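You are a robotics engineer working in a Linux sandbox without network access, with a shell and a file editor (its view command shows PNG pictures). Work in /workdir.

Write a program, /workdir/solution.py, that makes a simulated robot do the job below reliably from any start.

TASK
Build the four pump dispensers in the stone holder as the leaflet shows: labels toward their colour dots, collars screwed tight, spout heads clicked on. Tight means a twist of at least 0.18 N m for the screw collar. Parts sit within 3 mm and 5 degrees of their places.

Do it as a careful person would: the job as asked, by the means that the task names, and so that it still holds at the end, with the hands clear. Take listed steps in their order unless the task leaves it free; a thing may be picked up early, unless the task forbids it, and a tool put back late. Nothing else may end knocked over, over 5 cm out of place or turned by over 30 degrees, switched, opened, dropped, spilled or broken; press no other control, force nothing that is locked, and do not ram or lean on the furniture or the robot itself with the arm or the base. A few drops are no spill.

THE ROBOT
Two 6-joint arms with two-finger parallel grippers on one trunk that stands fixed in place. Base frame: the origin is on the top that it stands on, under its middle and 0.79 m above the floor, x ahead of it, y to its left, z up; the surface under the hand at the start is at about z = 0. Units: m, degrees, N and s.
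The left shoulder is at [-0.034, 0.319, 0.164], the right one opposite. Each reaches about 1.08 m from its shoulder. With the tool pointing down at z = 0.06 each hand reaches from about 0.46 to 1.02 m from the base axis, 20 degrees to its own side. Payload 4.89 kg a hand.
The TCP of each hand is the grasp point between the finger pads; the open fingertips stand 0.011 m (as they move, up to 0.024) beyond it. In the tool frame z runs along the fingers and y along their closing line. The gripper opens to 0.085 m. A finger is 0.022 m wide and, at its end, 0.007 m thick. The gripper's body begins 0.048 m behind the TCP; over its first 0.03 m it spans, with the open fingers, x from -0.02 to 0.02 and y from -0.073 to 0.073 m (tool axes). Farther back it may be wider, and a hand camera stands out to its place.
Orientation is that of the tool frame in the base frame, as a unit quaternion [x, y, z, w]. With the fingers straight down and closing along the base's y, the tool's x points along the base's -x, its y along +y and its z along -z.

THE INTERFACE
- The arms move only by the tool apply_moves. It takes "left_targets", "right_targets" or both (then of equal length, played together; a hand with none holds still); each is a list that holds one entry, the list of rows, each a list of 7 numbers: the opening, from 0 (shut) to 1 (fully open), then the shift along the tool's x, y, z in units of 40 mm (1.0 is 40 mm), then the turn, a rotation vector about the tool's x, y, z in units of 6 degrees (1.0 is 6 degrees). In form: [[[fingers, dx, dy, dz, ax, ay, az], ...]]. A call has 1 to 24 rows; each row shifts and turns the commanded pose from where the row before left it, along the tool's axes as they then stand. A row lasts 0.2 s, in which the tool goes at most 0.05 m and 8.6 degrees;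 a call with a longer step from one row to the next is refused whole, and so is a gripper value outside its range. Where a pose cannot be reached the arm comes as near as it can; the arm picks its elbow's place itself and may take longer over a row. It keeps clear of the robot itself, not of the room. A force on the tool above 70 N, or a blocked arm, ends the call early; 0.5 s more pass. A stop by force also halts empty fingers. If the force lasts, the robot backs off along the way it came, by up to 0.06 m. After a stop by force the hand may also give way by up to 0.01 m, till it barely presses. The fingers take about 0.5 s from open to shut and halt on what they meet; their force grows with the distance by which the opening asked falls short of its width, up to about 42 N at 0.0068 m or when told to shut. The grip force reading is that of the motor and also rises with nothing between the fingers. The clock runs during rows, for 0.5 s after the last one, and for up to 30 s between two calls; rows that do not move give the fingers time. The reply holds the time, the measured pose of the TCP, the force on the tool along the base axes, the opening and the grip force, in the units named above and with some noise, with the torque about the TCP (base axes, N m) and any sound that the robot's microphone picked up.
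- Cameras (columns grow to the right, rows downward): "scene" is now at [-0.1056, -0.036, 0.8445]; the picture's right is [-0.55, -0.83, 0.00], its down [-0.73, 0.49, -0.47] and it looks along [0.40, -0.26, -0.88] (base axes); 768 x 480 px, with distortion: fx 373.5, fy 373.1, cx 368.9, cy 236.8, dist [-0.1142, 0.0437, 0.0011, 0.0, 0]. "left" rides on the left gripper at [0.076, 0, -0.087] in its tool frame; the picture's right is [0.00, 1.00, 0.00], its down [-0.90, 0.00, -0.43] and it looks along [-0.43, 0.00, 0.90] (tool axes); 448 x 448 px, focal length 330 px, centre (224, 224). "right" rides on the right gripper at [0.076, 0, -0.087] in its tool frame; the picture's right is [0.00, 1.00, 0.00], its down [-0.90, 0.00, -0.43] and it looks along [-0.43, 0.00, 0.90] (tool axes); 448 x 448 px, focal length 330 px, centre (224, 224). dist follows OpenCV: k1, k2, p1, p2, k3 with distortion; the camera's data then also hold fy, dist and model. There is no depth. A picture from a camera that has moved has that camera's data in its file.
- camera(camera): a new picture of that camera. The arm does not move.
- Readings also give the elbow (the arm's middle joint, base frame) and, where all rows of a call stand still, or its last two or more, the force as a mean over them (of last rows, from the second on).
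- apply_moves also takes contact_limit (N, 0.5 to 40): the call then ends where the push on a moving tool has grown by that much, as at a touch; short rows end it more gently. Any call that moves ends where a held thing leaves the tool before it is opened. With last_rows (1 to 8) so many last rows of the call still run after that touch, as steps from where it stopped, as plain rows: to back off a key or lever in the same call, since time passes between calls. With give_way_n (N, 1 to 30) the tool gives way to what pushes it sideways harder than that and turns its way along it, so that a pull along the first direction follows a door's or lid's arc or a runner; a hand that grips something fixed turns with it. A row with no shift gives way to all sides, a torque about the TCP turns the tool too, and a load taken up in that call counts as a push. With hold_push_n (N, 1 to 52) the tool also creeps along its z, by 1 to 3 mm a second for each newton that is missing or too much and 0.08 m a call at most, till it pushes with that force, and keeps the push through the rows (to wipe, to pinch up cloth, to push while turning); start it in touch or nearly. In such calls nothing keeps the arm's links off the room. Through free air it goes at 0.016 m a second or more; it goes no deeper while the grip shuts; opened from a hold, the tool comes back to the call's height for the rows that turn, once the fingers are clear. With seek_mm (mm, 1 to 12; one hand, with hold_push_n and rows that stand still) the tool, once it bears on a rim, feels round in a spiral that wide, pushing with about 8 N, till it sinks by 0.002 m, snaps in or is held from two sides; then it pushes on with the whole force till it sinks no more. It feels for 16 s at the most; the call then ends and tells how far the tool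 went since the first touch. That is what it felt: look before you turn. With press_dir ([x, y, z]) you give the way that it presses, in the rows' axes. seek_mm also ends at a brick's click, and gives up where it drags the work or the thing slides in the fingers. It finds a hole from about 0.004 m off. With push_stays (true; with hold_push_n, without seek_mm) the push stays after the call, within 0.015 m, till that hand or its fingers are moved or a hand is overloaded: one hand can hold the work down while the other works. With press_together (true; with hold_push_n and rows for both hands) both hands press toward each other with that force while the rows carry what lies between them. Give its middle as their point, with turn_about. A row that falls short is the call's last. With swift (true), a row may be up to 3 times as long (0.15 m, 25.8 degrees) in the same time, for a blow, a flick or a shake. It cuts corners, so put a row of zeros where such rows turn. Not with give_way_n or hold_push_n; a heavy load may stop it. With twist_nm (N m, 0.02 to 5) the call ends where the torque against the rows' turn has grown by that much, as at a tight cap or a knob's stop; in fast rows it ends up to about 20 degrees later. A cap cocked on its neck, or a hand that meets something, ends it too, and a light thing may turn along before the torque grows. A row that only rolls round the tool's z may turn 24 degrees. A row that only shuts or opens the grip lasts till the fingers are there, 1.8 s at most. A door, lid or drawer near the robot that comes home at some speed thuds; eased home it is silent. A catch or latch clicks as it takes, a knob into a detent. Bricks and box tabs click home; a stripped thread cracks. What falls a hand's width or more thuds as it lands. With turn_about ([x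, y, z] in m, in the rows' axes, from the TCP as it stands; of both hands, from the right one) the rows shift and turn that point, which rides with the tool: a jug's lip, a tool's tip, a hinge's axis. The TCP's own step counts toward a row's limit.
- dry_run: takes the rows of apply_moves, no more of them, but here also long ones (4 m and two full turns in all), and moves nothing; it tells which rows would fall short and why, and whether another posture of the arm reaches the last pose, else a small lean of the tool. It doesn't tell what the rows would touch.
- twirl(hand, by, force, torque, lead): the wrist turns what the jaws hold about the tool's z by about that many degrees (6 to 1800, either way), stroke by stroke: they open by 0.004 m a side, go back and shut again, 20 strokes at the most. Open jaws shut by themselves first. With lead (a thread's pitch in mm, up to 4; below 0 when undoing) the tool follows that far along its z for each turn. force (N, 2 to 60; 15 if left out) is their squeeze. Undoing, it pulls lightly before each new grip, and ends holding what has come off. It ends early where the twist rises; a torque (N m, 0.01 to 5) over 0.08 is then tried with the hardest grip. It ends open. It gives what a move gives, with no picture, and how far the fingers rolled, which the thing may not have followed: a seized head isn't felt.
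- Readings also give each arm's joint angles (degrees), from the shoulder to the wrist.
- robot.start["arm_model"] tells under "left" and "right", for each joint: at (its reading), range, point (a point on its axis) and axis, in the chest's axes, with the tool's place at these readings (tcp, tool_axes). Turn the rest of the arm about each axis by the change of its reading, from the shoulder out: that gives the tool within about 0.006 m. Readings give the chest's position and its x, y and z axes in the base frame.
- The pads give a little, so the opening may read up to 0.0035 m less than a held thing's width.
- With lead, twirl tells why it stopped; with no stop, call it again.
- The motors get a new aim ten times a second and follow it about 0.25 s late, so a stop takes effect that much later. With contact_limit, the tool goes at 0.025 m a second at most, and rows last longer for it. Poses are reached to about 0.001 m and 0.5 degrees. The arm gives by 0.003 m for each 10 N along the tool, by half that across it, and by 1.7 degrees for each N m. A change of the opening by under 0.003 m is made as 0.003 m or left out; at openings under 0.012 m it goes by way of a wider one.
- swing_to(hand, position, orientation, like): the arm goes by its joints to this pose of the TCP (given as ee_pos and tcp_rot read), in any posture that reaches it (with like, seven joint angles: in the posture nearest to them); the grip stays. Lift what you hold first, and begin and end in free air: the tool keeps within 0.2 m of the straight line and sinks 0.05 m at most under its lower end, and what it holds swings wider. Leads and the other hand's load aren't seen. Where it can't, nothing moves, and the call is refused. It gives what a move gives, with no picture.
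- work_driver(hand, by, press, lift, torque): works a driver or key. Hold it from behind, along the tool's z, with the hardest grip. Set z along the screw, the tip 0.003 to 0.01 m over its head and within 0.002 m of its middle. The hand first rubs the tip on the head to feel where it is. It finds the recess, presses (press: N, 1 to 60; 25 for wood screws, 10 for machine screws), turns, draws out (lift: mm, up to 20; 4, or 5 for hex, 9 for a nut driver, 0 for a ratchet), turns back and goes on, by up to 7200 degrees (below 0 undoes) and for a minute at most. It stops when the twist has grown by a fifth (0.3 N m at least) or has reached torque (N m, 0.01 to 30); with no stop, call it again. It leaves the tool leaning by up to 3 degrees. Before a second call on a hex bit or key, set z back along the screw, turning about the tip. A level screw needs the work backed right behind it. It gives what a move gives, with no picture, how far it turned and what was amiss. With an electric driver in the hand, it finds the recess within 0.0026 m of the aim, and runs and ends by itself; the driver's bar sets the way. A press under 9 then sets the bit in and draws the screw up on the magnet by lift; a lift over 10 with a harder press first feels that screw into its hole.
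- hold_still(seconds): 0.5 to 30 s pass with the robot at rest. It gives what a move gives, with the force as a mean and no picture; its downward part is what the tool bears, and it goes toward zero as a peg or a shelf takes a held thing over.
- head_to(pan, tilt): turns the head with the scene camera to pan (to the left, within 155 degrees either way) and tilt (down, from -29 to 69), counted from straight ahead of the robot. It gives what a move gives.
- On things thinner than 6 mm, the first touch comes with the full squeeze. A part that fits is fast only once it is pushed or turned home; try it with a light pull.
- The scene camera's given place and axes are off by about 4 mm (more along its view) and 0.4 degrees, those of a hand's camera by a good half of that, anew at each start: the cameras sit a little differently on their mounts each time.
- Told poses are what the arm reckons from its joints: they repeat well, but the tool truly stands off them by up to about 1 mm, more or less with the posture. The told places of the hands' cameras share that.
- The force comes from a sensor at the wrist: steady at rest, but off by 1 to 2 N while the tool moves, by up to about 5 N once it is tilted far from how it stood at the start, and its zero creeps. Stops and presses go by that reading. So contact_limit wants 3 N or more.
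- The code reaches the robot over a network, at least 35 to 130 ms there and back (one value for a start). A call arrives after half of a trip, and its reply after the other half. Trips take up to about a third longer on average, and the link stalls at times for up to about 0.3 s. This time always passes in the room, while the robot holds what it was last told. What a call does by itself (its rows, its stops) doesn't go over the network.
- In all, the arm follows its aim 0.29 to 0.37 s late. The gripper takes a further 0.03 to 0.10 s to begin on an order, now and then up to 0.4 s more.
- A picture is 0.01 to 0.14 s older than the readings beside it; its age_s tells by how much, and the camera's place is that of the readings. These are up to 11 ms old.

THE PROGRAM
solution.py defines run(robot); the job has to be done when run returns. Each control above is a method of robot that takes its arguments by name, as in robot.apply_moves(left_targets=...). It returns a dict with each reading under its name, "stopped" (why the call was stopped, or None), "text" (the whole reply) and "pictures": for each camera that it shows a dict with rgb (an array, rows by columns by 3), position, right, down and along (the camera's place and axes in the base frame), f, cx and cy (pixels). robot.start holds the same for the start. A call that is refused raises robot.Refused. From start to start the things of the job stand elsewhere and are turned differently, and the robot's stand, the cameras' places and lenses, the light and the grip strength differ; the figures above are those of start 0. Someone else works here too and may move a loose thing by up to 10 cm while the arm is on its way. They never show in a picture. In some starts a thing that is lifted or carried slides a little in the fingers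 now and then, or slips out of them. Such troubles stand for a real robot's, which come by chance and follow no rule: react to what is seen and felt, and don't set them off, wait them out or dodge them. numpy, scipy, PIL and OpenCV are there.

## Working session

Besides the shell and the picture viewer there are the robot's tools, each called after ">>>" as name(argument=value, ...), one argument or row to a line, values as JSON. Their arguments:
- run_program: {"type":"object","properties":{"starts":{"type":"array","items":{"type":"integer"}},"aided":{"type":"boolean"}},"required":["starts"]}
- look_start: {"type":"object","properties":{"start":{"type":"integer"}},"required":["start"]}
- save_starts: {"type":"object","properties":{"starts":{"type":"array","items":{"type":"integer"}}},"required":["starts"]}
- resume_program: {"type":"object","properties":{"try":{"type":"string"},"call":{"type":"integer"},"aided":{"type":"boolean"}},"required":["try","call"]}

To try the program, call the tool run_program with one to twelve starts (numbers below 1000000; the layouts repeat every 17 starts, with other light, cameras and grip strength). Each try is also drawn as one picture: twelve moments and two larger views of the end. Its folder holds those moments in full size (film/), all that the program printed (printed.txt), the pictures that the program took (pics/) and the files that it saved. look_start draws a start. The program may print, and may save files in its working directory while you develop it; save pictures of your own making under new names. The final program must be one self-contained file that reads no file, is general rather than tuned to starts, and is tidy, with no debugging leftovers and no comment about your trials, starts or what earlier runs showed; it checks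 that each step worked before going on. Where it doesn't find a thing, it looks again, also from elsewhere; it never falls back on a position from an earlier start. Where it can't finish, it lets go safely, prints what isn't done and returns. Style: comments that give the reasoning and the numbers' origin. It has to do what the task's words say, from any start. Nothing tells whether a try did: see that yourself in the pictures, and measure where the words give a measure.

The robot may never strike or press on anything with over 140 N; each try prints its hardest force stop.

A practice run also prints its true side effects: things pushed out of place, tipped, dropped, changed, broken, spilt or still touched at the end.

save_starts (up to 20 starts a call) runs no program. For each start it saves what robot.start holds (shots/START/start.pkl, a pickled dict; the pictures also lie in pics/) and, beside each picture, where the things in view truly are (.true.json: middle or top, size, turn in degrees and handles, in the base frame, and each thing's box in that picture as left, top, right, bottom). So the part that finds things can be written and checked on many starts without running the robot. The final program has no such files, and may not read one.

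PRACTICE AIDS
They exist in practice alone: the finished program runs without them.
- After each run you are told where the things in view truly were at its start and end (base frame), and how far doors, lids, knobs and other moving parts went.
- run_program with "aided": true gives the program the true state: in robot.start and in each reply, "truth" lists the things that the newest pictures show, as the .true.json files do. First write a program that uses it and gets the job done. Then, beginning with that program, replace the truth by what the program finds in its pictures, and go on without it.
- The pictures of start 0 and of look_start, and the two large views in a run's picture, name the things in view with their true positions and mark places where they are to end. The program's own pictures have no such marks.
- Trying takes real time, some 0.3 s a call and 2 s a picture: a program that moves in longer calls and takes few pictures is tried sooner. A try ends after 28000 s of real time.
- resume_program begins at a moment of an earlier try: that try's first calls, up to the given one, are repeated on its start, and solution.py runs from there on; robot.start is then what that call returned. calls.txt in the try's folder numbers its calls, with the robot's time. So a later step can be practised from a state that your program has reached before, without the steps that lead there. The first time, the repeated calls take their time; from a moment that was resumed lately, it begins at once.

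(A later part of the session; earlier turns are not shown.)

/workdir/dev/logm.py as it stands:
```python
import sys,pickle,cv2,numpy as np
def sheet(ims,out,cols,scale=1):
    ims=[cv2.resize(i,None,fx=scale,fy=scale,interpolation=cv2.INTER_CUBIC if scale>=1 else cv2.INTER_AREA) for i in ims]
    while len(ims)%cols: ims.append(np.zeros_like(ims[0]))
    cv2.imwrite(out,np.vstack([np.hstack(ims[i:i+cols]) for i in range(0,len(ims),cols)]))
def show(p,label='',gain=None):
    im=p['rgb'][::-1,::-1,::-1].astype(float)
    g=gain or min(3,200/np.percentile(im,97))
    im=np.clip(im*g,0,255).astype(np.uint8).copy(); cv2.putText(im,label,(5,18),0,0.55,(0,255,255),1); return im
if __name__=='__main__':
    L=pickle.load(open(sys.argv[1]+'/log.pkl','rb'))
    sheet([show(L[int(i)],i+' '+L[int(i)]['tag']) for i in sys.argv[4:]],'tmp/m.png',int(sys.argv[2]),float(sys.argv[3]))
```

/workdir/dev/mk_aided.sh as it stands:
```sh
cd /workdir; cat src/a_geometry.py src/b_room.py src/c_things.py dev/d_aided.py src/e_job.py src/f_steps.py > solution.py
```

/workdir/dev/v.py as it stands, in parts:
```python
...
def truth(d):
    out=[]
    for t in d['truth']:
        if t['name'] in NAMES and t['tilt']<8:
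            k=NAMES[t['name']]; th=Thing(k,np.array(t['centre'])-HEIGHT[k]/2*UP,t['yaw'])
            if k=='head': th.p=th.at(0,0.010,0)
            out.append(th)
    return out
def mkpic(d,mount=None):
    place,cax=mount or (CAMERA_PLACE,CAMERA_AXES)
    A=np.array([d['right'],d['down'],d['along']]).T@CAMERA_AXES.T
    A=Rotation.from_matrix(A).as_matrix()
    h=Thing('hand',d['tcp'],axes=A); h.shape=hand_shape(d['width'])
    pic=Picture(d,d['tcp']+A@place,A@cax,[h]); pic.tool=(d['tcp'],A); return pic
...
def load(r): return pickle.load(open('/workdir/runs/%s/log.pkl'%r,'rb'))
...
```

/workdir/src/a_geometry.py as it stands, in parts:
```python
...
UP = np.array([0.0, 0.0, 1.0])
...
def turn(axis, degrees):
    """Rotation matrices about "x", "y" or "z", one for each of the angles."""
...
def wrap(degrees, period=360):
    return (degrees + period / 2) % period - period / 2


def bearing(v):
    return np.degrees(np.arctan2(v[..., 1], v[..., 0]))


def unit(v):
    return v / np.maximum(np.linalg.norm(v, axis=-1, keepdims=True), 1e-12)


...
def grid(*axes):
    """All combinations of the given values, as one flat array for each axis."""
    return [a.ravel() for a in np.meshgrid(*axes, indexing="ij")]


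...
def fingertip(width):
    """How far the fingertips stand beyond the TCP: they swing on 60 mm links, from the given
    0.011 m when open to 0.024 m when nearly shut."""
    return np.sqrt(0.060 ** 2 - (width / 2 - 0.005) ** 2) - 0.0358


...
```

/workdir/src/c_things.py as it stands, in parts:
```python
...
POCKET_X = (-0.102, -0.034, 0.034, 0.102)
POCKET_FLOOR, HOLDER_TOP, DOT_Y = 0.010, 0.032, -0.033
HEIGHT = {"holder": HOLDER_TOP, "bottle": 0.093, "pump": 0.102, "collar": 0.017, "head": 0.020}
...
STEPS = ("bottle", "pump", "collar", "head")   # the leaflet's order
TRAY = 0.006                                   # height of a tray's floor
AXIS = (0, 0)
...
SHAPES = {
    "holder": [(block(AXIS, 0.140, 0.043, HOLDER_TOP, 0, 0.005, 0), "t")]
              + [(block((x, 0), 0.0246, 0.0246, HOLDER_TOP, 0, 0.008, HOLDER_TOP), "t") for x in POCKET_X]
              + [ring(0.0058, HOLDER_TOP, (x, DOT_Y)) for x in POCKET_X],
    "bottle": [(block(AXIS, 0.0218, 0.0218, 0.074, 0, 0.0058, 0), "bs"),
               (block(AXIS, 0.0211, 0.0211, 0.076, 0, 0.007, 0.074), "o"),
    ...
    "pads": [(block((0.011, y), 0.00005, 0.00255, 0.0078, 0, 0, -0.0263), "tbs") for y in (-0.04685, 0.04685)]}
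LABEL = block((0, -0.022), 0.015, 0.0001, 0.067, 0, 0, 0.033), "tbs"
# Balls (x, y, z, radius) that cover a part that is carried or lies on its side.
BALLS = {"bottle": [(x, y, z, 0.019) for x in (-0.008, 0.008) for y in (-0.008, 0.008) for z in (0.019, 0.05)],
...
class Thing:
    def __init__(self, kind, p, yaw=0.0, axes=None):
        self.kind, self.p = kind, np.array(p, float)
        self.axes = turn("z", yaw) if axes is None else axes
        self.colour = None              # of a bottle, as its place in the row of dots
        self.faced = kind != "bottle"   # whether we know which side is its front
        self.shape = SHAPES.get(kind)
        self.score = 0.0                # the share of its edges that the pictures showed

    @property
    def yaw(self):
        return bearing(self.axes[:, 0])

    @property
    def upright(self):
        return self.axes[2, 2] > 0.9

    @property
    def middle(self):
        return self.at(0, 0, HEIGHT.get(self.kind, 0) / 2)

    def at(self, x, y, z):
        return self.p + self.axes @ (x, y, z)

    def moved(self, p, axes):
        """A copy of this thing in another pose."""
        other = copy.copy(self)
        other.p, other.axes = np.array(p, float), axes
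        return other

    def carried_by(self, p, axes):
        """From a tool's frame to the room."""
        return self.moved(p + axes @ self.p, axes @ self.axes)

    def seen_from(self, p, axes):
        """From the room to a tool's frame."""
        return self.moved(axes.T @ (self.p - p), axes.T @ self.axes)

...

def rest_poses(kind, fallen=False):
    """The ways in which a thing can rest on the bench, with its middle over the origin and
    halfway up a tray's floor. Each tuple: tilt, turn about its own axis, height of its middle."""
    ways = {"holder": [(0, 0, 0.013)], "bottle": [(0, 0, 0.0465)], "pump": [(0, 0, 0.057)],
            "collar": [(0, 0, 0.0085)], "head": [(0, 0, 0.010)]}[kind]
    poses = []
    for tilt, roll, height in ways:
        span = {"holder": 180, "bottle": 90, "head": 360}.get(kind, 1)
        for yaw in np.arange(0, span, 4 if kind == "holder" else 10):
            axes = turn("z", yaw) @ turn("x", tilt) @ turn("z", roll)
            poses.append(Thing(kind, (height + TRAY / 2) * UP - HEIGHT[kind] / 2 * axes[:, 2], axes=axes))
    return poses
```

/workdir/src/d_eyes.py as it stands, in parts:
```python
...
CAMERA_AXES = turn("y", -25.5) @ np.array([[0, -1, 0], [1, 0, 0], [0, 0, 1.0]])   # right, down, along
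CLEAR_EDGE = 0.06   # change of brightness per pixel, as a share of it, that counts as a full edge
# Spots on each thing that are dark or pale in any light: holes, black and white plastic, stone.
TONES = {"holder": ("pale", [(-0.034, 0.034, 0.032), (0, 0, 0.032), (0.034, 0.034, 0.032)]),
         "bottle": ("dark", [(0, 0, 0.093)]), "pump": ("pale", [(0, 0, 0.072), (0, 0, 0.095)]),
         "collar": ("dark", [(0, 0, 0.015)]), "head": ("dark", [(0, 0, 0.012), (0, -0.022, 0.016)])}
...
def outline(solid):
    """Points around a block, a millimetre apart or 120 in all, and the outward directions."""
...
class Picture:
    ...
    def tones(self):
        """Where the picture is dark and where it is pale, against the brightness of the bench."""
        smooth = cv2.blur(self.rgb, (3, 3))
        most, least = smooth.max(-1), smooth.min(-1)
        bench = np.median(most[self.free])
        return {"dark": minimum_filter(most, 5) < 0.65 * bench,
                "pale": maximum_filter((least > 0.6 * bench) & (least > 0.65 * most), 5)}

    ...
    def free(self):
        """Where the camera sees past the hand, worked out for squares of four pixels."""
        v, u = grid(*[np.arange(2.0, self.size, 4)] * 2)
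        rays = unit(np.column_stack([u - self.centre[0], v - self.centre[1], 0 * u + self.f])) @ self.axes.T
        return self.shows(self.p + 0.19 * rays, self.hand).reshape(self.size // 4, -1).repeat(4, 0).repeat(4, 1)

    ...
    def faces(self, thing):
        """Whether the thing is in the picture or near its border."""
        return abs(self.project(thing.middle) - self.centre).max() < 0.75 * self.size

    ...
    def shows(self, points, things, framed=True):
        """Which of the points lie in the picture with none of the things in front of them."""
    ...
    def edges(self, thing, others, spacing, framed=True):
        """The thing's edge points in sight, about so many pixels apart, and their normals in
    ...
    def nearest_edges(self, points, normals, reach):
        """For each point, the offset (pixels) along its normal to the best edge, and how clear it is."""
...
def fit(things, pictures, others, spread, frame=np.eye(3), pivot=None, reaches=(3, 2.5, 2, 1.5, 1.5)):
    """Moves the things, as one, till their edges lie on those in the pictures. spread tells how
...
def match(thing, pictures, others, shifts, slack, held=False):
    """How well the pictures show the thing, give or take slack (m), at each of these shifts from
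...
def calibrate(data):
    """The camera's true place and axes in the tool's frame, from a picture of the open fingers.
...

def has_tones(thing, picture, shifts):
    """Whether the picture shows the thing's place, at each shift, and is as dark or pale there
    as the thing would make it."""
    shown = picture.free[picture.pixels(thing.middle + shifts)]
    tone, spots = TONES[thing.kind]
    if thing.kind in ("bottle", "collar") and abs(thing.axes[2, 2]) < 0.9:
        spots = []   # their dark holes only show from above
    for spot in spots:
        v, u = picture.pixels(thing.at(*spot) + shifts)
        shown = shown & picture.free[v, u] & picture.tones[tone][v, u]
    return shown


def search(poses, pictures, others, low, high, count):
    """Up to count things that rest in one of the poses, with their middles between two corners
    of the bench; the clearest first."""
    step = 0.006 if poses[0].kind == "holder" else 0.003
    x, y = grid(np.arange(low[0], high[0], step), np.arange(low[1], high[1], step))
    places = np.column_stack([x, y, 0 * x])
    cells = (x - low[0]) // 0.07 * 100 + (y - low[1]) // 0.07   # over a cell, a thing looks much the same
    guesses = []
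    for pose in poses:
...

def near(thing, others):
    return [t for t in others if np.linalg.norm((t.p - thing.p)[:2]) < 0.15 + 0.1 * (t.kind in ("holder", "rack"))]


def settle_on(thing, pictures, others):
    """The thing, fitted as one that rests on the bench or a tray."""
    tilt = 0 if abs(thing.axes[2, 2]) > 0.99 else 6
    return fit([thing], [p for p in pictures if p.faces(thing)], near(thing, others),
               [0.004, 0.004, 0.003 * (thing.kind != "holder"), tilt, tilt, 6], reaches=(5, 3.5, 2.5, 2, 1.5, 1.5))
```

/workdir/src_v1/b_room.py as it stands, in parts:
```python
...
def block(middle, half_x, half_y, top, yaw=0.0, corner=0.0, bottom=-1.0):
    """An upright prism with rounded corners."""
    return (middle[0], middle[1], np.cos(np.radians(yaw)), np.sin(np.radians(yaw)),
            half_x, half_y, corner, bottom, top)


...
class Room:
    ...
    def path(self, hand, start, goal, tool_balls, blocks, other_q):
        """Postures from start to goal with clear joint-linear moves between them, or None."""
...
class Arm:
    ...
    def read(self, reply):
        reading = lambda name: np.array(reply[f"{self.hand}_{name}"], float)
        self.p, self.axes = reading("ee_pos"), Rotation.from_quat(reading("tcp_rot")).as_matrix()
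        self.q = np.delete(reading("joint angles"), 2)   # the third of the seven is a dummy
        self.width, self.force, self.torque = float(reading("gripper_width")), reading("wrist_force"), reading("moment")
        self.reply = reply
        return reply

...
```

```bash
cd /workdir; python3 - <<'E'
s=open('src/c_things.py').read()
a=s.index('def rest_poses')
s=s[:a]+'''def rest_poses(kind, fallen=False):
    """The ways in which a thing stands, or may lie after a fall, with its middle over the origin.
    Its floor is put halfway between the bench and a tray."""
    # Tilt, turn about its own axis, height of its middle, and the turn after which it looks the same.
    ways = {"holder": [(0, 0, 0.013, 360)],
            "bottle": [(0, 0, 0.0465, 90), (90, 0, 0.022, 360)],
            "pump": [(0, 0, 0.057, 1), (82.5, 0, 0.009, 360), (104, 0, 0.0165, 360)],   # on its tube or its stem
            "collar": [(0, 0, 0.0085, 1), (180, 0, 0.0085, 1), (90, 0, 0.015, 180)],
            "head": [(0, 0, 0.010, 360), (180, 0, 0.010, 360), (90, 78, 0.010, 360), (90, -78, 0.010, 360)]}[kind]
    poses = []
    for tilt, roll, height, span in ways[1:] if fallen else ways[:1]:
        for yaw in np.arange(0, span, 4 if kind == "holder" else 5 if kind == "pump" else 10):
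            axes = turn("z", yaw) @ turn("x", tilt) @ turn("z", roll)
            poses.append(Thing(kind, (height + TRAY / 2) * UP - HEIGHT[kind] / 2 * axes[:, 2], axes=axes))
            if kind == "pump" and not fallen:   # the rack hides its tube
                poses[-1].shape = SHAPES[kind][2:]
    return poses
'''
s=s.replace('''    @property
    def middle(self):''','''    @property
    def lying(self):
        return abs(self.axes[2, 2]) < 0.9

    @property
    def direction(self):
        """The bearing of its axis if it lies, else its yaw."""
        return bearing(self.axes[:, 2]) if self.lying else self.yaw

    @property
    def floor(self):
        """The height of its lowest point."""
        corners = np.vstack([outline(b)[0] + z * UP for b, _ in SHAPES[self.kind] for z in b[7:]])
        return self.p[2] + (corners @ self.axes[2]).min()

    @property
    def middle(self):''')
s=s.replace('''    def carried_by(self''','''    def turned(self, swing, shift=0.0):
        """A copy, turned about its middle and shifted."""
        return self.moved(self.middle + shift + swing @ (self.p - self.middle), swing @ self.axes)

    def carried_by(self''')
s=s.replace('''        self.colour = None              # of a bottle, as its place in the row of dots
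''','''        self.colour = None              # of a bottle
''')
s=s.replace('''        self.score = 0.0 ''','''        self.barred = ()                # headings at which the fingers met something beside it
        self.score = 0.0 ''')
open('src/c_things.py','w').write(s)

s=open('src/d_eyes.py').read()
s=s.replace('''("pale", [(-0.034, 0.034, 0.032), (0, 0, 0.032), (0.034, 0.034, 0.032)])''','''("pale", [(x, 0.033, HOLDER_TOP) for x in POCKET_X] + [(x, -0.03, HOLDER_TOP) for x in (-0.068, 0, 0.068)])''')
a=s.index('def has_tones'); b=s.index('def search(')
s=s[:a]+'''def has_tones(thing, picture, shifts):
    """Whether the picture shows the thing's place, at each shift, and is as dark or pale there
    as the thing would make it."""
    tone, spots = TONES[thing.kind]
    if thing.kind in ("bottle", "collar") and thing.lying:   # their dark holes only show from above
        return picture.free[picture.pixels(thing.middle + shifts)]
    pixels = [picture.pixels(thing.at(*spot) + shifts) for spot in spots]
    shown, fits = np.array([picture.free[at] for at in pixels]), np.array([picture.tones[tone][at] for at in pixels])
    return (shown.mean(0) > 0.7) & (fits | ~shown).all(0)


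'''+s[b:]
a=s.index('def near(')
s=s[:a]+'''def near(thing, others):
    return [t for t in others if np.linalg.norm((t.p - thing.p)[:2]) < 0.15 + 0.1 * (t.kind in ("holder", "rack"))
            or thing.kind == "holder"]


def settle_on(thing, pictures, others, height=0.003):
    """The thing, fitted as one that rests on something. Round things keep their yaw."""
    tilt, yaw = 6 * thing.lying, 6 * (thing.lying or thing.kind not in ROUND)
    return fit([thing], [p for p in pictures if p.faces(thing)], near(thing, others),
               [0.004, 0.004, height * (thing.kind != "holder"), tilt, tilt, yaw], reaches=(5, 3.5, 2.5, 2, 1.5, 1.5))


def measure(thing, pictures, others):
    """The thing as the pictures show it, if the last of them has it within about 10 mm of where
    it is thought to be; else None."""
    shifts = np.column_stack(grid(*[np.arange(-0.009, 0.0091, 0.0015)] * 2, [0.0]))
    turns = [0] if thing.kind in ROUND and not thing.lying else [0, -2, 2] if thing.kind == "holder" else [0, -8, 8]
    guesses = [thing.turned(turn("z", angle)) for angle in turns]
    scores = np.array([match(guess, pictures[-1:], near(thing, others), shifts, 0.001) + 0 * shifts[:, 0] for guess in guesses])
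    k, i = np.unravel_index((scores - 5 * np.linalg.norm(shifts, axis=1)).argmax(), scores.shape)
    seen = settle_on(guesses[k].turned(np.eye(3), shifts[i]), pictures, others)
    if seen is None:
        return None
    # Pictures tell the distance less well than a known floor does. Pumps hang 3 mm over their tray.
    floors = np.array([0.009] if thing.kind == "pump" and thing.upright else [0, TRAY])
    drop = floors[abs(floors - seen.floor).argmin()] - seen.floor
    seen.drop = drop
    if abs(drop) < 0.005:
        sight = seen.middle - pictures[-1].p
        seen = settle_on(seen.turned(np.eye(3), sight * drop / sight[2]), pictures, others, 0)
    return seen if seen and shown_share(seen, pictures[-1], others) > SURE else None


def shown_share(thing, picture, others):
    """The share of the thing's edges that the picture shows where they should be."""
    points, normals = picture.edges(thing, near(thing, others) + picture.hand, 2.0)
    if len(points) < 12:
        return 0.0
    offsets, clear = picture.nearest_edges(points, normals, 2.5)
    return np.mean(clear * (abs(offsets) < 1.25))


def in_hand(load, picture):
    """The load, in the tool's frame, as it now sits in the fingers; None if it isn't seen there.
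    It may have slid down between the pads, or turned about the line between them."""
    tool, thing = picture.hand[0], load.carried_by(picture.hand[0].p, picture.hand[0].axes)
    bare = copy.copy(picture)
    bare.hand = [tool]
    pads = tool.p + (fingertip(GRIP[load.kind][0]) - 0.008) * tool.axes[:, 2]
    x, y, down = grid(np.arange(-0.003, 0.0031, 0.001), [-0.001, 0, 0.001], np.arange(-0.006, 0.03, 0.001))
    shifts = np.outer(x, tool.axes[:, 0]) + np.outer(y, tool.axes[:, 1]) - np.outer(down, UP)
    best = -1, None, None
    for angle in np.arange(-24, 25, 3):
        swing = Rotation.from_rotvec(angle * tool.axes[:, 1], degrees=True).as_matrix()
        guess = thing.moved(pads + swing @ (thing.p - pads), swing @ thing.axes)
        scores = match(guess, [bare], [], shifts, 0.0006, held=True) + 0 * x
        scores = scores - 0.004 * abs(angle) - 15 * np.hypot(x, y) - 0.04 * np.minimum(abs(down) / 0.003, 1)
        if scores.max() > best[0]:
            best = scores.max(), guess, shifts[scores.argmax()]
    _, guess, shift = best
    # Sliding and shifting sideways look much alike: unless it clearly slid, trust the grip's height.
    slid = abs(shift[2]) > 0.0025
    along = np.cross(tool.axes[:, 1], UP)
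    seen = fit([guess.turned(np.eye(3), shift if slid else shift + shift[2] * (thing.middle - picture.p) / (picture.p - thing.middle)[2])], [bare], [],
               [0.0007 if slid else 0.002, 0.001, 0.003 if slid else 0.0004, 0.7, 2, 2 * (load.kind not in ROUND)],
               np.column_stack([along, np.cross(UP, along), UP]), pads + shift)
    return seen.seen_from(tool.p, tool.axes) if seen and seen.score > 0.3 else None


def colours_at(points, thing, picture, others):
    shown = picture.shows(points, [thing] + near(thing, others) + picture.hand)
    return picture.rgb[picture.pixels(points[shown])], shown.mean()


def hue(colours):
    """A colour by its ratios, which light changes little, and only a quarter of its brightness."""
    level = np.log(np.median(colours, 0) + 8)
    return level - 0.75 * level.mean()


def read_bottle(bottle, pictures, others):
    """Notes the bottle's colour, and turns its front to the side that bears the label."""
    sides = [bottle.moved(bottle.p, bottle.axes @ turn("z", 90 * k)) for k in range(4)]
    on_label = np.column_stack(grid(np.linspace(-0.012, 0.012, 7), [-0.022], np.linspace(0.037, 0.063, 9)))
    beside = np.column_stack(grid(np.linspace(-0.012, 0.012, 7), [-0.022], [0.024, 0.028, 0.071]))
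    shoulder = np.column_stack(grid(np.linspace(-0.014, 0.014, 7), [-0.015, -0.017], [0.0762]))
    paleness, body = np.full(4, np.nan), []
    for k, side in enumerate(sides):
        ratios = []
        for picture in pictures:
            look = lambda points: colours_at(side.p + points @ side.axes.T, side, picture, others)
            (label, share), (plain, plain_share) = look(on_label), look(beside)
            body += list(plain if bottle.lying else look(shoulder)[0])
            if unit(picture.p - side.at(0, -0.022, 0.05)) @ -side.axes[:, 1] > 0.2 and min(share, plain_share) > 0.3:
                ratios.append(np.percentile(label.min(1), 70) / (np.median(plain.min(1)) + 1))
        paleness[k] = np.median(ratios) if ratios else np.nan
    if bottle.colour is None and len(body) > 10:
        bottle.colour = hue(body)
    bottle.paleness = paleness
    # White paper is far paler than any of the plastics. Three bare sides tell the fourth.
    if not bottle.faced and (np.nan_to_num(paleness).max() > 1.35 or np.isnan(paleness).sum() == 1):
        bottle.axes, bottle.faced = sides[np.nan_to_num(paleness, nan=1.35).argmax()].axes, True
'''
s=s.replace("CLEAR_EDGE = ","SURE = 0.5          # a thing is there if this share of its edges is; clutter gives up to about 0.45\nCLEAR_EDGE = ")
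open('src/d_eyes.py','w').write(s)
s=open('src/c_things.py').read()
s=s.replace('''TRAY = 0.006 ''','''ROUND = ("pump", "collar")
# Width between the pads, opening to come down with, and the height over the part's foot that the
# pads stay above: a bottle is held by its upper body, a pump by the boss over its flange.
GRIP = {"bottle": (0.044, 0.060, 0.048), "pump": (0.0135, 0.034, 0.0735),
        "collar": (0.030, 0.046, 0.003), "head": (0.020, 0.036, 0.003)}
TRAY = 0.006 ''')
s=s.replace('''LABEL = block((0, -0.022), 0.015, 0.0001, 0.067, 0, 0, 0.033), "tbs"\n''','')
open('src/c_things.py','w').write(s)
E
cat > tmp/t8.py <<'E'
import sys; sys.path.insert(0,'dev')
from v import *
def rack(T):
    P=[t.p for t in T if t.kind=='pump' and t.p[2]<0.012]
    if not P: return []
    r=Thing('rack',(0.305,P[0][1],0)); r.shape=[(block(AXIS,0.128,0.015,0.048,0,0,0),'')]; return [r]
rng=np.random.default_rng(0)
for r in sys.argv[1:]:
    L=load(r); M={h:calibrate([d for d in L if d['hand']==h and d['width']>0.084][1])[:2] for h in ('left','right')}
    S=[mkpic(d,M['left']) for d in L[2:6]]; T=[]
    for d in L[2:6]: T+=[t for t in truth(d) if not any(np.linalg.norm(t.p-o.p)<0.005 for o in T)]
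    H=[t for t in T if t.kind=='holder'][0]
    dots=[hue(np.vstack([colours_at(np.array([H.at(x+a,DOT_Y+b,HOLDER_TOP) for a in(-.002,0,.002) for b in (-.002,0,.002)]),H,p,[])[0] for p in S])) for x in POCKET_X]
    for t in T:
        if t.kind=='bottle':
            read_bottle(t,S,[o for o in T if o is not t]); print(r,'bottle',t.paleness,t.faced,np.linalg.norm(t.colour-np.array(dots),axis=1))
    for i,d in enumerate(L):
        if d['tag']=='pick' and d['width']>0.084:
            T=truth(d)+truth(L[i+1]); c=[t for t in T if t.kind!='holder']
            if not c: continue
            t=min(c,key=lambda t:np.linalg.norm((t.p-d['tcp'])[:2])); 
            if np.linalg.norm((t.p-d['tcp'])[:2])>0.03: continue
            O=[o for o in truth(d) if np.linalg.norm(o.p-t.p)>0.003]+rack(T)
            g=t.turned(turn('z',rng.normal()*3),np.append(rng.normal(size=2)*0.002,0.003-t.p[2] if t.kind!='pump' else 0))
            if t.kind=='pump': g.shape=g.shape[2:]
            P=[mkpic(e,M[d['hand']]) for e in L[i:i+2]]; s=''
            for n in (1,2):
                g=measure(g,P[:n],O)
                if g is None: s+=' NONE'; break
                s+=' | %s %.1f drop %.1f sc %.2f'%((g.p-t.p)*1e3,wrap(g.yaw-t.yaw),g.drop*1e3,shown_share(g,P[n-1],O))
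            print(r,i,t.kind,s)
        if d['tag']=='place' and d['load'] and L[i-1]['tag']=='pick':
            k,p,a=d['load']; ld=Thing(k,p,axes=a); pic=mkpic(d,M[d['hand']]); t0=time.time(); s=in_hand(ld,pic)
            tt=[t.seen_from(d['tcp'],d['axes']) for t in truth(d) if t.kind==k and np.linalg.norm(t.middle-d['tcp'])<0.08]
            print('      in hand',i,k,s and ((s.p-p)*1e3,Rotation.from_matrix(s.axes@a.T).as_rotvec(degrees=True),round(s.score,2)),'true',[(t.p-p)*1e3 for t in tt],'%.1fs'%(time.time()-t0))
E
export OMP_NUM_THREADS=1 OPENBLAS_NUM_THREADS=1; python3 tmp/t8.py 018_start13 > tmp/o1 2>&1 & python3 tmp/t8.py 018_start3 016_start0| sed 's/array//g;s/np.float64//g'; wait; cat tmp/o1 | sed 's/array//g;s/np.float64//g'
```

```text
018_start3 bottle [4.44 0.43  nan  nan] True [0.07 0.99 0.66 1.75]
018_start3 bottle [1.54 1.    nan  nan] True [0.91 0.02 0.52 1.08]
018_start3 bottle [4.32 0.69  nan  nan] True [0.59 0.53 0.02 1.22]
018_start3 bottle [2.53  nan  nan  nan] True [1.68 1.06 1.19 0.01]
018_start3 8 bottle  | [-1.68 -0.21 -0.5 ] -0.1 drop 2.6 sc 0.84 | [-0.89 -0.35 -0.5 ] 1.5 drop 2.1 sc 0.69
      in hand 11 bottle (([0.52, 0.1 , 0.97]), ([ 0.07, -0.28,  0.42]), (0.79)) true [([0.73, 0.08, 0.8 ])] 1.0s
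018_start3 14 bottle  | [-0.96 -0.32 -0.5 ] -0.2 drop 0.5 sc 0.86 | [-1.05 -0.33 -0.5 ] -0.6 drop 0.6 sc 0.85
      in hand 17 bottle (([0.07, 0.  , 1.16]), ([ 0.3 , -0.71,  0.13]), (0.83)) true [([ 0.71, -0.2 ,  0.9 ])] 1.0s
018_start3 20 bottle  | [-1.2   0.57 -0.5 ] 0.0 drop 1.4 sc 0.87 | [-0.94  0.35 -0.5 ] -0.1 drop 0.7 sc 0.78
      in hand 23 bottle (([-0.76, -0.32,  0.94]), ([ 0.25, -0.59, -1.1 ]), (0.8)) true [([-0.41, -0.  ,  0.5 ])] 1.0s
018_start3 26 bottle  | [-1.29  0.43 -0.5 ] 0.2 drop 1.6 sc 0.86 | [-0.75  0.26 -0.5 ] 0.7 drop 0.6 sc 0.84
      in hand 29 bottle (([-0.55, -0.17,  1.03]), ([ 0.07, -0.42, -0.71]), (0.82)) true [([-0.9, -0.3,  0.2])] 1.0s
018_start3 32 pump  | [-0.61  0.27  0.  ] -7.0 drop 0.5 sc 0.85 | [-0.58  0.4   0.  ] -7.0 drop 1.3 sc 0.88
      in hand 35 pump (([-0.13, -0.13,  0.12]), ([ 0.01, -0.44,  0.  ]), (0.86)) true [([-0.68,  0.18,  1.2 ])] 1.3s
018_start3 38 pump  | [ 0.11 -0.52  0.  ] -2.2 drop -0.4 sc 0.88 | [ 0.11 -0.56  0.  ] -2.2 drop -0.2 sc 0.85
      in hand 41 pump (([-0.78, -0.24,  0.11]), ([ 0.15, -0.4 , -0.  ]), (0.85)) true [([-0.53, -0.43,  0.5 ])] 1.3s
018_start3 44 pump  | [-0.5 -0.8  0. ] 1.2 drop -0.7 sc 0.89 | [-0.15 -0.81  0.  ] 1.2 drop -0.0 sc 0.85
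      in hand 47 pump (([-1.43, -0.3 ,  0.03]), ([ 0.01, -0.51, -0.  ]), (0.89)) true [([-0.88,  0.56,  0.4 ])] 1.3s
018_start3 50 pump  | [-0.25 -0.51  0.  ] 4.1 drop -1.0 sc 0.87 | [-0.13 -0.6   0.  ] 4.1 drop -1.0 sc 0.86
      in hand 53 pump (([-0.12, -0.88, -0.09]), ([ 0.41, -0.32,  0.2 ]), (0.77)) true [([ 0.17,  0.15, -0.43])] 1.0s
018_start3 56 collar  | [-1.7   0.51  5.5 ] 2.7 drop 2.9 sc 0.77 | [ 0.03 -0.62 -0.5 ] 2.7 drop -1.4 sc 0.86
      in hand 59 collar (([-0.44,  0.05, -0.36]), ([ 0.07, -0.43, -0.  ]), (0.9)) true [([-0.12, -0.43, -0.4 ])] 0.7s
018_start3 62 collar  | [-0.71  0.4  -0.5 ] -2.8 drop -0.1 sc 0.85 | [-0.56  0.52 -0.5 ] -2.8 drop -0.0 sc 0.83
      in hand 65 collar (([ 0.54, -0.08,  0.29]), ([0.14, 0.22, 0.  ]), (0.94)) true [([-0.2 , -0.31,  0.2 ])] 0.7s
018_start3 68 collar  | [-0.61  0.44 -0.5 ] -3.0 drop -1.7 sc 0.88 | [-0.46  0.36 -0.5 ] -3.0 drop -0.3 sc 0.85
      in hand 71 collar (([ 0.28, -0.09,  0.27]), ([0.35, 0.31, 0.  ]), (0.84)) true [([-0.96,  0.19,  0.4 ])] 1.2s
018_start3 74 collar  | [-2.07  0.28  5.5 ] 1.6 drop 2.8 sc 0.80 | [ 0.   -0.16 -0.5 ] 1.6 drop -1.8 sc 0.86
      in hand 77 collar (([ 0.5 ,  0.07, -0.31]), ([-0.11, -0.42, -0.  ]), (0.91)) true [([0.9 , 0.21, 0.  ])] 1.0s
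018_start3 92 head  | [-0.75  0.15 -0.  ] 0.4 drop 2.5 sc 0.94 NONE
018_start3 95 head  | [-0.57  0.77  0.  ] -0.2 drop 1.7 sc 0.93 | [-0.35  0.87  0.  ] -0.7 drop 1.9 sc 0.90
      in hand 98 head (([ 0.52, -0.01,  0.18]), ([0.21, 0.73, 2.25]), (0.84)) true [([ 0.94,  0.32, -0.7 ])] 1.2s
016_start0 bottle [5.42 0.64  nan 0.61] True [0.27 1.2  0.9  1.98]
016_start0 bottle [1.65 1.29  nan  nan] True [0.87 0.14 0.52 1.2 ]
016_start0 bottle [5.17 0.66  nan  nan] True [0.46 0.64 0.21 1.39]
016_start0 bottle [2.56 0.92  nan 0.91] True [1.72 1.09 1.2  0.09]
016_start0 8 bottle  | [ 0.04  0.47 -0.5 ] -1.2 drop 1.3 sc 0.83 | [-0.01  0.42 -0.5 ] -0.9 drop 0.9 sc 0.83
      in hand 11 bottle (([-0.36, -0.04,  0.65]), ([ 0.28, -0.57,  0.33]), (0.76)) true [([ 0.68, -0.51,  1.  ])] 1.0s
016_start0 14 bottle  | [-0.08  0.27 -0.5 ] -0.6 drop 1.1 sc 0.89 | [-0.07 -0.2  -0.5 ] -0.8 drop 0.1 sc 0.75
      in hand 17 bottle (([-0.96, -0.18,  0.74]), ([ 0.05, -0.5 ,  1.52]), (0.75)) true [([-0.5 ,  0.26,  1.  ])] 1.0s
016_start0 20 bottle  | [-0.67  0.09 -0.5 ] -0.9 drop 0.8 sc 0.95 | [-0.4   0.06 -0.5 ] -1.0 drop 0.7 sc 0.93
      in hand 23 bottle (([-0.66, -0.06,  0.72]), ([ 0.08, -0.37,  0.55]), (0.8)) true [([-0.2 ,  0.62,  0.5 ])] 1.3s
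016_start0 26 bottle  | [-0.54 -0.19 -0.5 ] -0.6 drop 0.5 sc 0.82 | [-0.54 -0.16 -0.5 ] -0.5 drop 0.4 sc 0.84
      in hand 29 bottle (([-0.78,  0.21,  0.66]), ([ 0.12, -0.44,  0.18]), (0.85)) true [([0.  , 0.22, 0.8 ])] 2.5s
016_start0 32 pump  | [0.71 0.77 0.  ] -3.9 drop -0.8 sc 0.85 | [0.45 0.54 0.  ] -3.9 drop -0.1 sc 0.90
      in hand 35 pump (([-0.81,  0.42,  0.03]), ([-0.2 , -0.11,  0.  ]), (0.8)) true [([-0.08, -0.39,  0.1 ])] 1.5s
016_start0 38 pump  | [0.66 0.95 0.  ] 2.1 drop -0.7 sc 0.83 | [0.57 0.77 0.  ] 2.1 drop 0.2 sc 0.92
      in hand 41 pump (([-1.69,  0.82,  0.03]), ([ 0.29, -0.82, -0.  ]), (0.5)) true [([-1.08,  0.39, -0.2 ])] 1.4s
016_start0 44 pump  | [0.45 0.82 0.  ] -1.3 drop -1.0 sc 0.83 | [0.6  0.65 0.  ] -1.3 drop -1.5 sc 0.89
      in hand 47 pump (([-0.47,  0.28, -0.05]), ([-0.53, -0.32, -0.14]), (0.7)) true [([ 0.11, -0.38,  0.44])] 1.3s
016_start0 50 pump  | [0.34 0.66 0.  ] -1.5 drop -1.0 sc 0.85 | [0.5  0.48 0.  ] -1.5 drop -1.1 sc 0.85
      in hand 53 pump (([5.56, 0.67, 2.12]), ([-0.44,  4.75, -0.21]), (0.6)) true [([-0.55, -0.29, -0.  ])] 1.2s
016_start0 56 collar  | [ 0.71  0.77 -0.5 ] 4.8 drop -0.8 sc 0.78 | [ 0.69  0.59 -0.5 ] 4.8 drop -1.0 sc 0.82
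      in hand 59 collar (([ 0.04,  0.07, -0.44]), ([-0.48,  0.38, -0.  ]), (0.89)) true [([ 0.5 , -0.21, -0.2 ])] 0.7s
016_start0 62 collar  | [ 0.26  0.29 -0.5 ] -6.6 drop 0.8 sc 0.77 | [ 0.4  -0.07  4.75] -6.6 drop -5.2 sc 0.86
      in hand 65 collar (([-0.31,  0.03, -0.35]), ([0.07, 0.46, 0.05]), (0.76)) true [([-0.29, -0.33,  0.54])] 0.7s
016_start0 68 collar  | [ 0.37  0.19 -0.5 ] 3.0 drop 2.6 sc 0.67 | [-0.12  0.4  -0.5 ] 3.0 drop 0.6 sc 0.88
      in hand 71 collar (([-0.14, -0.15,  0.25]), ([0.03, 1.4 , 0.02]), (0.67)) true [([-0.27, -0.35,  0.06])] 0.7s
016_start0 74 collar  | [0.86 0.93 5.5 ] -4.0 drop 2.3 sc 1.00 | [ 0.38  0.43 -0.5 ] -4.0 drop -0.7 sc 0.87
016_start0 77 collar  | [0.72 0.91 5.5 ] 0.1 drop 2.3 sc 1.00 | [ 0.51  0.43 -0.5 ] 0.1 drop -0.4 sc 0.87
016_start0 80 collar  | [0.78 1.06 5.5 ] -1.9 drop 1.8 sc 1.00 | [ 0.38  0.27 -0.5 ] -1.9 drop -0.7 sc 0.87
016_start0 92 head  | [1.39 1.49 6.  ] -1.2 drop 1.0 sc 0.84 NONE
016_start0 95 head  | [ 0.51 -0.3   0.  ] 0.2 drop -1.7 sc 0.89 | [ 0.42 -0.16  0.  ] 0.1 drop 0.6 sc 0.93
      in hand 98 head (([-0.13,  0.02,  0.03]), ([-0.39,  1.33, -0.11]), (0.86)) true [([-0.6 , -0.33, -0.2 ])] 1.1s
016_start0 101 head  | [ 0.65 -0.21  0.  ] -0.5 drop -2.6 sc 0.93 | [ 0.52 -0.47  0.  ] -0.4 drop -0.2 sc 0.92
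      in hand 104 head (([-0.96, -0.06,  0.12]), ([-0.11, -0.14,  0.79]), (0.82)) true [([ 0.47,  0.26, -0.7 ])] 0.7s
016_start0 107 head  | [0.29 0.57 0.  ] -0.2 drop 1.9 sc 0.86 | [0.17 0.46 0.  ] -0.3 drop 1.1 sc 0.86
      in hand 110 head (([-0.36,  0.1 , -0.11]), ([ 0.48,  0.93, -0.06]), (0.88)) true [([-0.41,  0.37, -0.2 ])] 0.7s
018_start13 bottle [4.13 0.43  nan 0.66] True [0.1  0.97 0.63 1.75]
018_start13 bottle [1.84 0.92  nan  nan] True [0.88 0.02 0.53 1.08]
018_start13 bottle [4.62 0.73  nan  nan] True [0.56 0.54 0.03 1.23]
018_start13 bottle [3.1  0.88  nan 0.72] True [1.69 1.11 1.25 0.05]
018_start13 8 bottle  | [ 2.32  0.39 -6.5 ] -1.1 drop -2.8 sc 0.80 | [ 0.23  0.17 -0.5 ] 1.7 drop 2.8 sc 0.76
      in hand 11 bottle (([-0.07,  0.49, 14.76]), ([-0.09, -0.07, -0.72]), (0.71)) true [([ 0.13, -0.02, 15.41])] 0.9s
018_start13 14 bottle  | [ 0.3   0.52 -0.5 ] -0.5 drop 0.6 sc 0.84 | [ 0.27  0.32 -0.5 ] 0.1 drop 0.9 sc 0.84
      in hand 17 bottle (([-0.2 ,  0.52,  0.68]), ([-0.2 , -0.41, -0.54]), (0.79)) true [([-0.5,  0.1,  0.3])] 0.9s
018_start13 20 bottle  | [ 0.02  0.55 -0.5 ] -0.5 drop 0.9 sc 0.83 | [-0.06  0.21 -0.5 ] -0.7 drop 0.5 sc 0.84
      in hand 23 bottle (([0.06, 0.47, 0.61]), ([-0.36, -0.25,  0.19]), (0.66)) true [([ 0.89, -0.26,  0.8 ])] 0.9s
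018_start13 26 bottle  | [ 0.32  0.6  -0.5 ] -1.7 drop 1.2 sc 0.85 | [ 0.16  0.3  -0.5 ] -1.8 drop -0.5 sc 0.77
      in hand 29 bottle (([-0.21,  0.13,  0.32]), ([-0.16, -0.3 , -0.85]), (0.72)) true [([0.19, 0.32, 0.4 ])] 1.1s
018_start13 32 pump  | [0.6  0.08 0.  ] -7.0 drop -0.9 sc 0.85 | [ 0.54 -0.02  0.  ] -7.0 drop 0.1 sc 0.91
      in hand 35 pump (([-0.58, -0.62,  0.12]), ([ 0.33, -0.24, -0.  ]), (0.82)) true [([ 0.25, -0.55,  0.8 ])] 0.9s
018_start13 38 pump  | [ 0.33 -0.18  0.  ] -2.2 drop -0.7 sc 0.81 | [ 0.35 -0.13  0.  ] -2.2 drop 0.2 sc 0.84
      in hand 41 pump (([-0.87,  0.64,  0.14]), ([-0.35, -0.33,  0.  ]), (0.79)) true [([ 0.71, -0.15,  0.51])] 0.8s
018_start13 44 pump  | [-0.18 -0.59  0.  ] 1.2 drop -1.3 sc 0.83 | [ 0.22 -0.2   0.  ] 1.2 drop -0.6 sc 0.87
      in hand 47 pump (([-0.53, -0.01, -0.07]), ([ 0.31, -0.31,  0.08]), (0.64)) true [([0.21, 0.03, 0.86])] 0.6s
018_start13 50 pump  | [ 0.24 -0.32  0.  ] 4.1 drop -1.5 sc 0.84 | [ 0.35 -0.13  0.  ] 4.1 drop -1.0 sc 0.85
      in hand 53 pump (([ 4.67, -0.2 ,  1.81]), ([-0.  ,  4.05, -0.  ]), (0.59)) true [([-1.  , -0.12, -0.69])] 0.6s
018_start13 56 collar  | [-1.23  1.36  5.5 ] 2.7 drop 2.7 sc 0.78 | [ 0.21  0.16 -0.5 ] 2.7 drop -1.8 sc 0.84
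      in hand 59 collar (([-0.08, -0.08, -0.2 ]), ([ 0.31, -0.47, -0.  ]), (0.88)) true [([-0.3 , -0.38,  0.4 ])] 1.2s
018_start13 62 collar  | [ 0.42 -0.17 -0.5 ] -2.8 drop -1.5 sc 0.87 | [ 0.4  -0.09 -0.5 ] -2.8 drop -0.6 sc 0.82
      in hand 65 collar (([ 0.37, -0.  , -0.13]), ([-0.05, -0.18,  0.  ]), (0.83)) true [([ 0.17, -0.42,  0.9 ])] 0.7s
018_start13 68 collar  | [ 0.48 -0.13 -0.5 ] -3.0 drop 2.8 sc 0.62 | [ 0.35  0.13 -0.5 ] -3.0 drop 0.3 sc 0.85
      in hand 71 collar (([-1.13,  0.28, -0.61]), ([-0.44,  0.87, -0.12]), (0.62)) true [([-0.07,  0.18, -1.56])] 0.7s
018_start13 74 collar  NONE
      in hand 77 collar (([-0.09, -0.04, -0.05]), ([ 0.04, -0.32,  0.03]), (0.92)) true [([-0.15, -0.17, -0.05])] 0.7s
018_start13 92 head  | [0.   0.02 0.  ] 0.2 drop 1.9 sc 0.92 | [-0.29  0.21  0.  ] 0.4 drop 1.3 sc 0.89
      in hand 95 head (([ 0.52, -0.03,  0.12]), ([0.13, 0.84, 0.05]), (0.85)) true [] 0.8s
018_start13 97 head  | [-0.21  0.4  -0.  ] 0.4 drop -1.5 sc 0.93 | [-0.28  0.16  0.  ] 0.8 drop 0.7 sc 0.86
018_start13 100 head  | [-0.02  0.4   0.  ] 0.2 drop -2.2 sc 0.92 | [-0.27  0.24  0.  ] 0.6 drop 1.1 sc 0.91
018_start13 103 head  | [0.07 0.19 0.  ] 0.6 drop -0.5 sc 0.95 | [-0.11  0.05  0.  ] 0.8 drop 0.8 sc 0.86
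018_start13 106 head  | [0.12 0.16 0.  ] 0.5 drop -1.0 sc 0.96 | [-0.07  0.3   0.  ] 0.6 drop 1.1 sc 0.89
018_start13 109 head  | [0.03 0.14 0.  ] 0.5 drop -0.4 sc 0.91 | [-0.17  0.19  0.  ] 0.7 drop 0.7 sc 0.87
```

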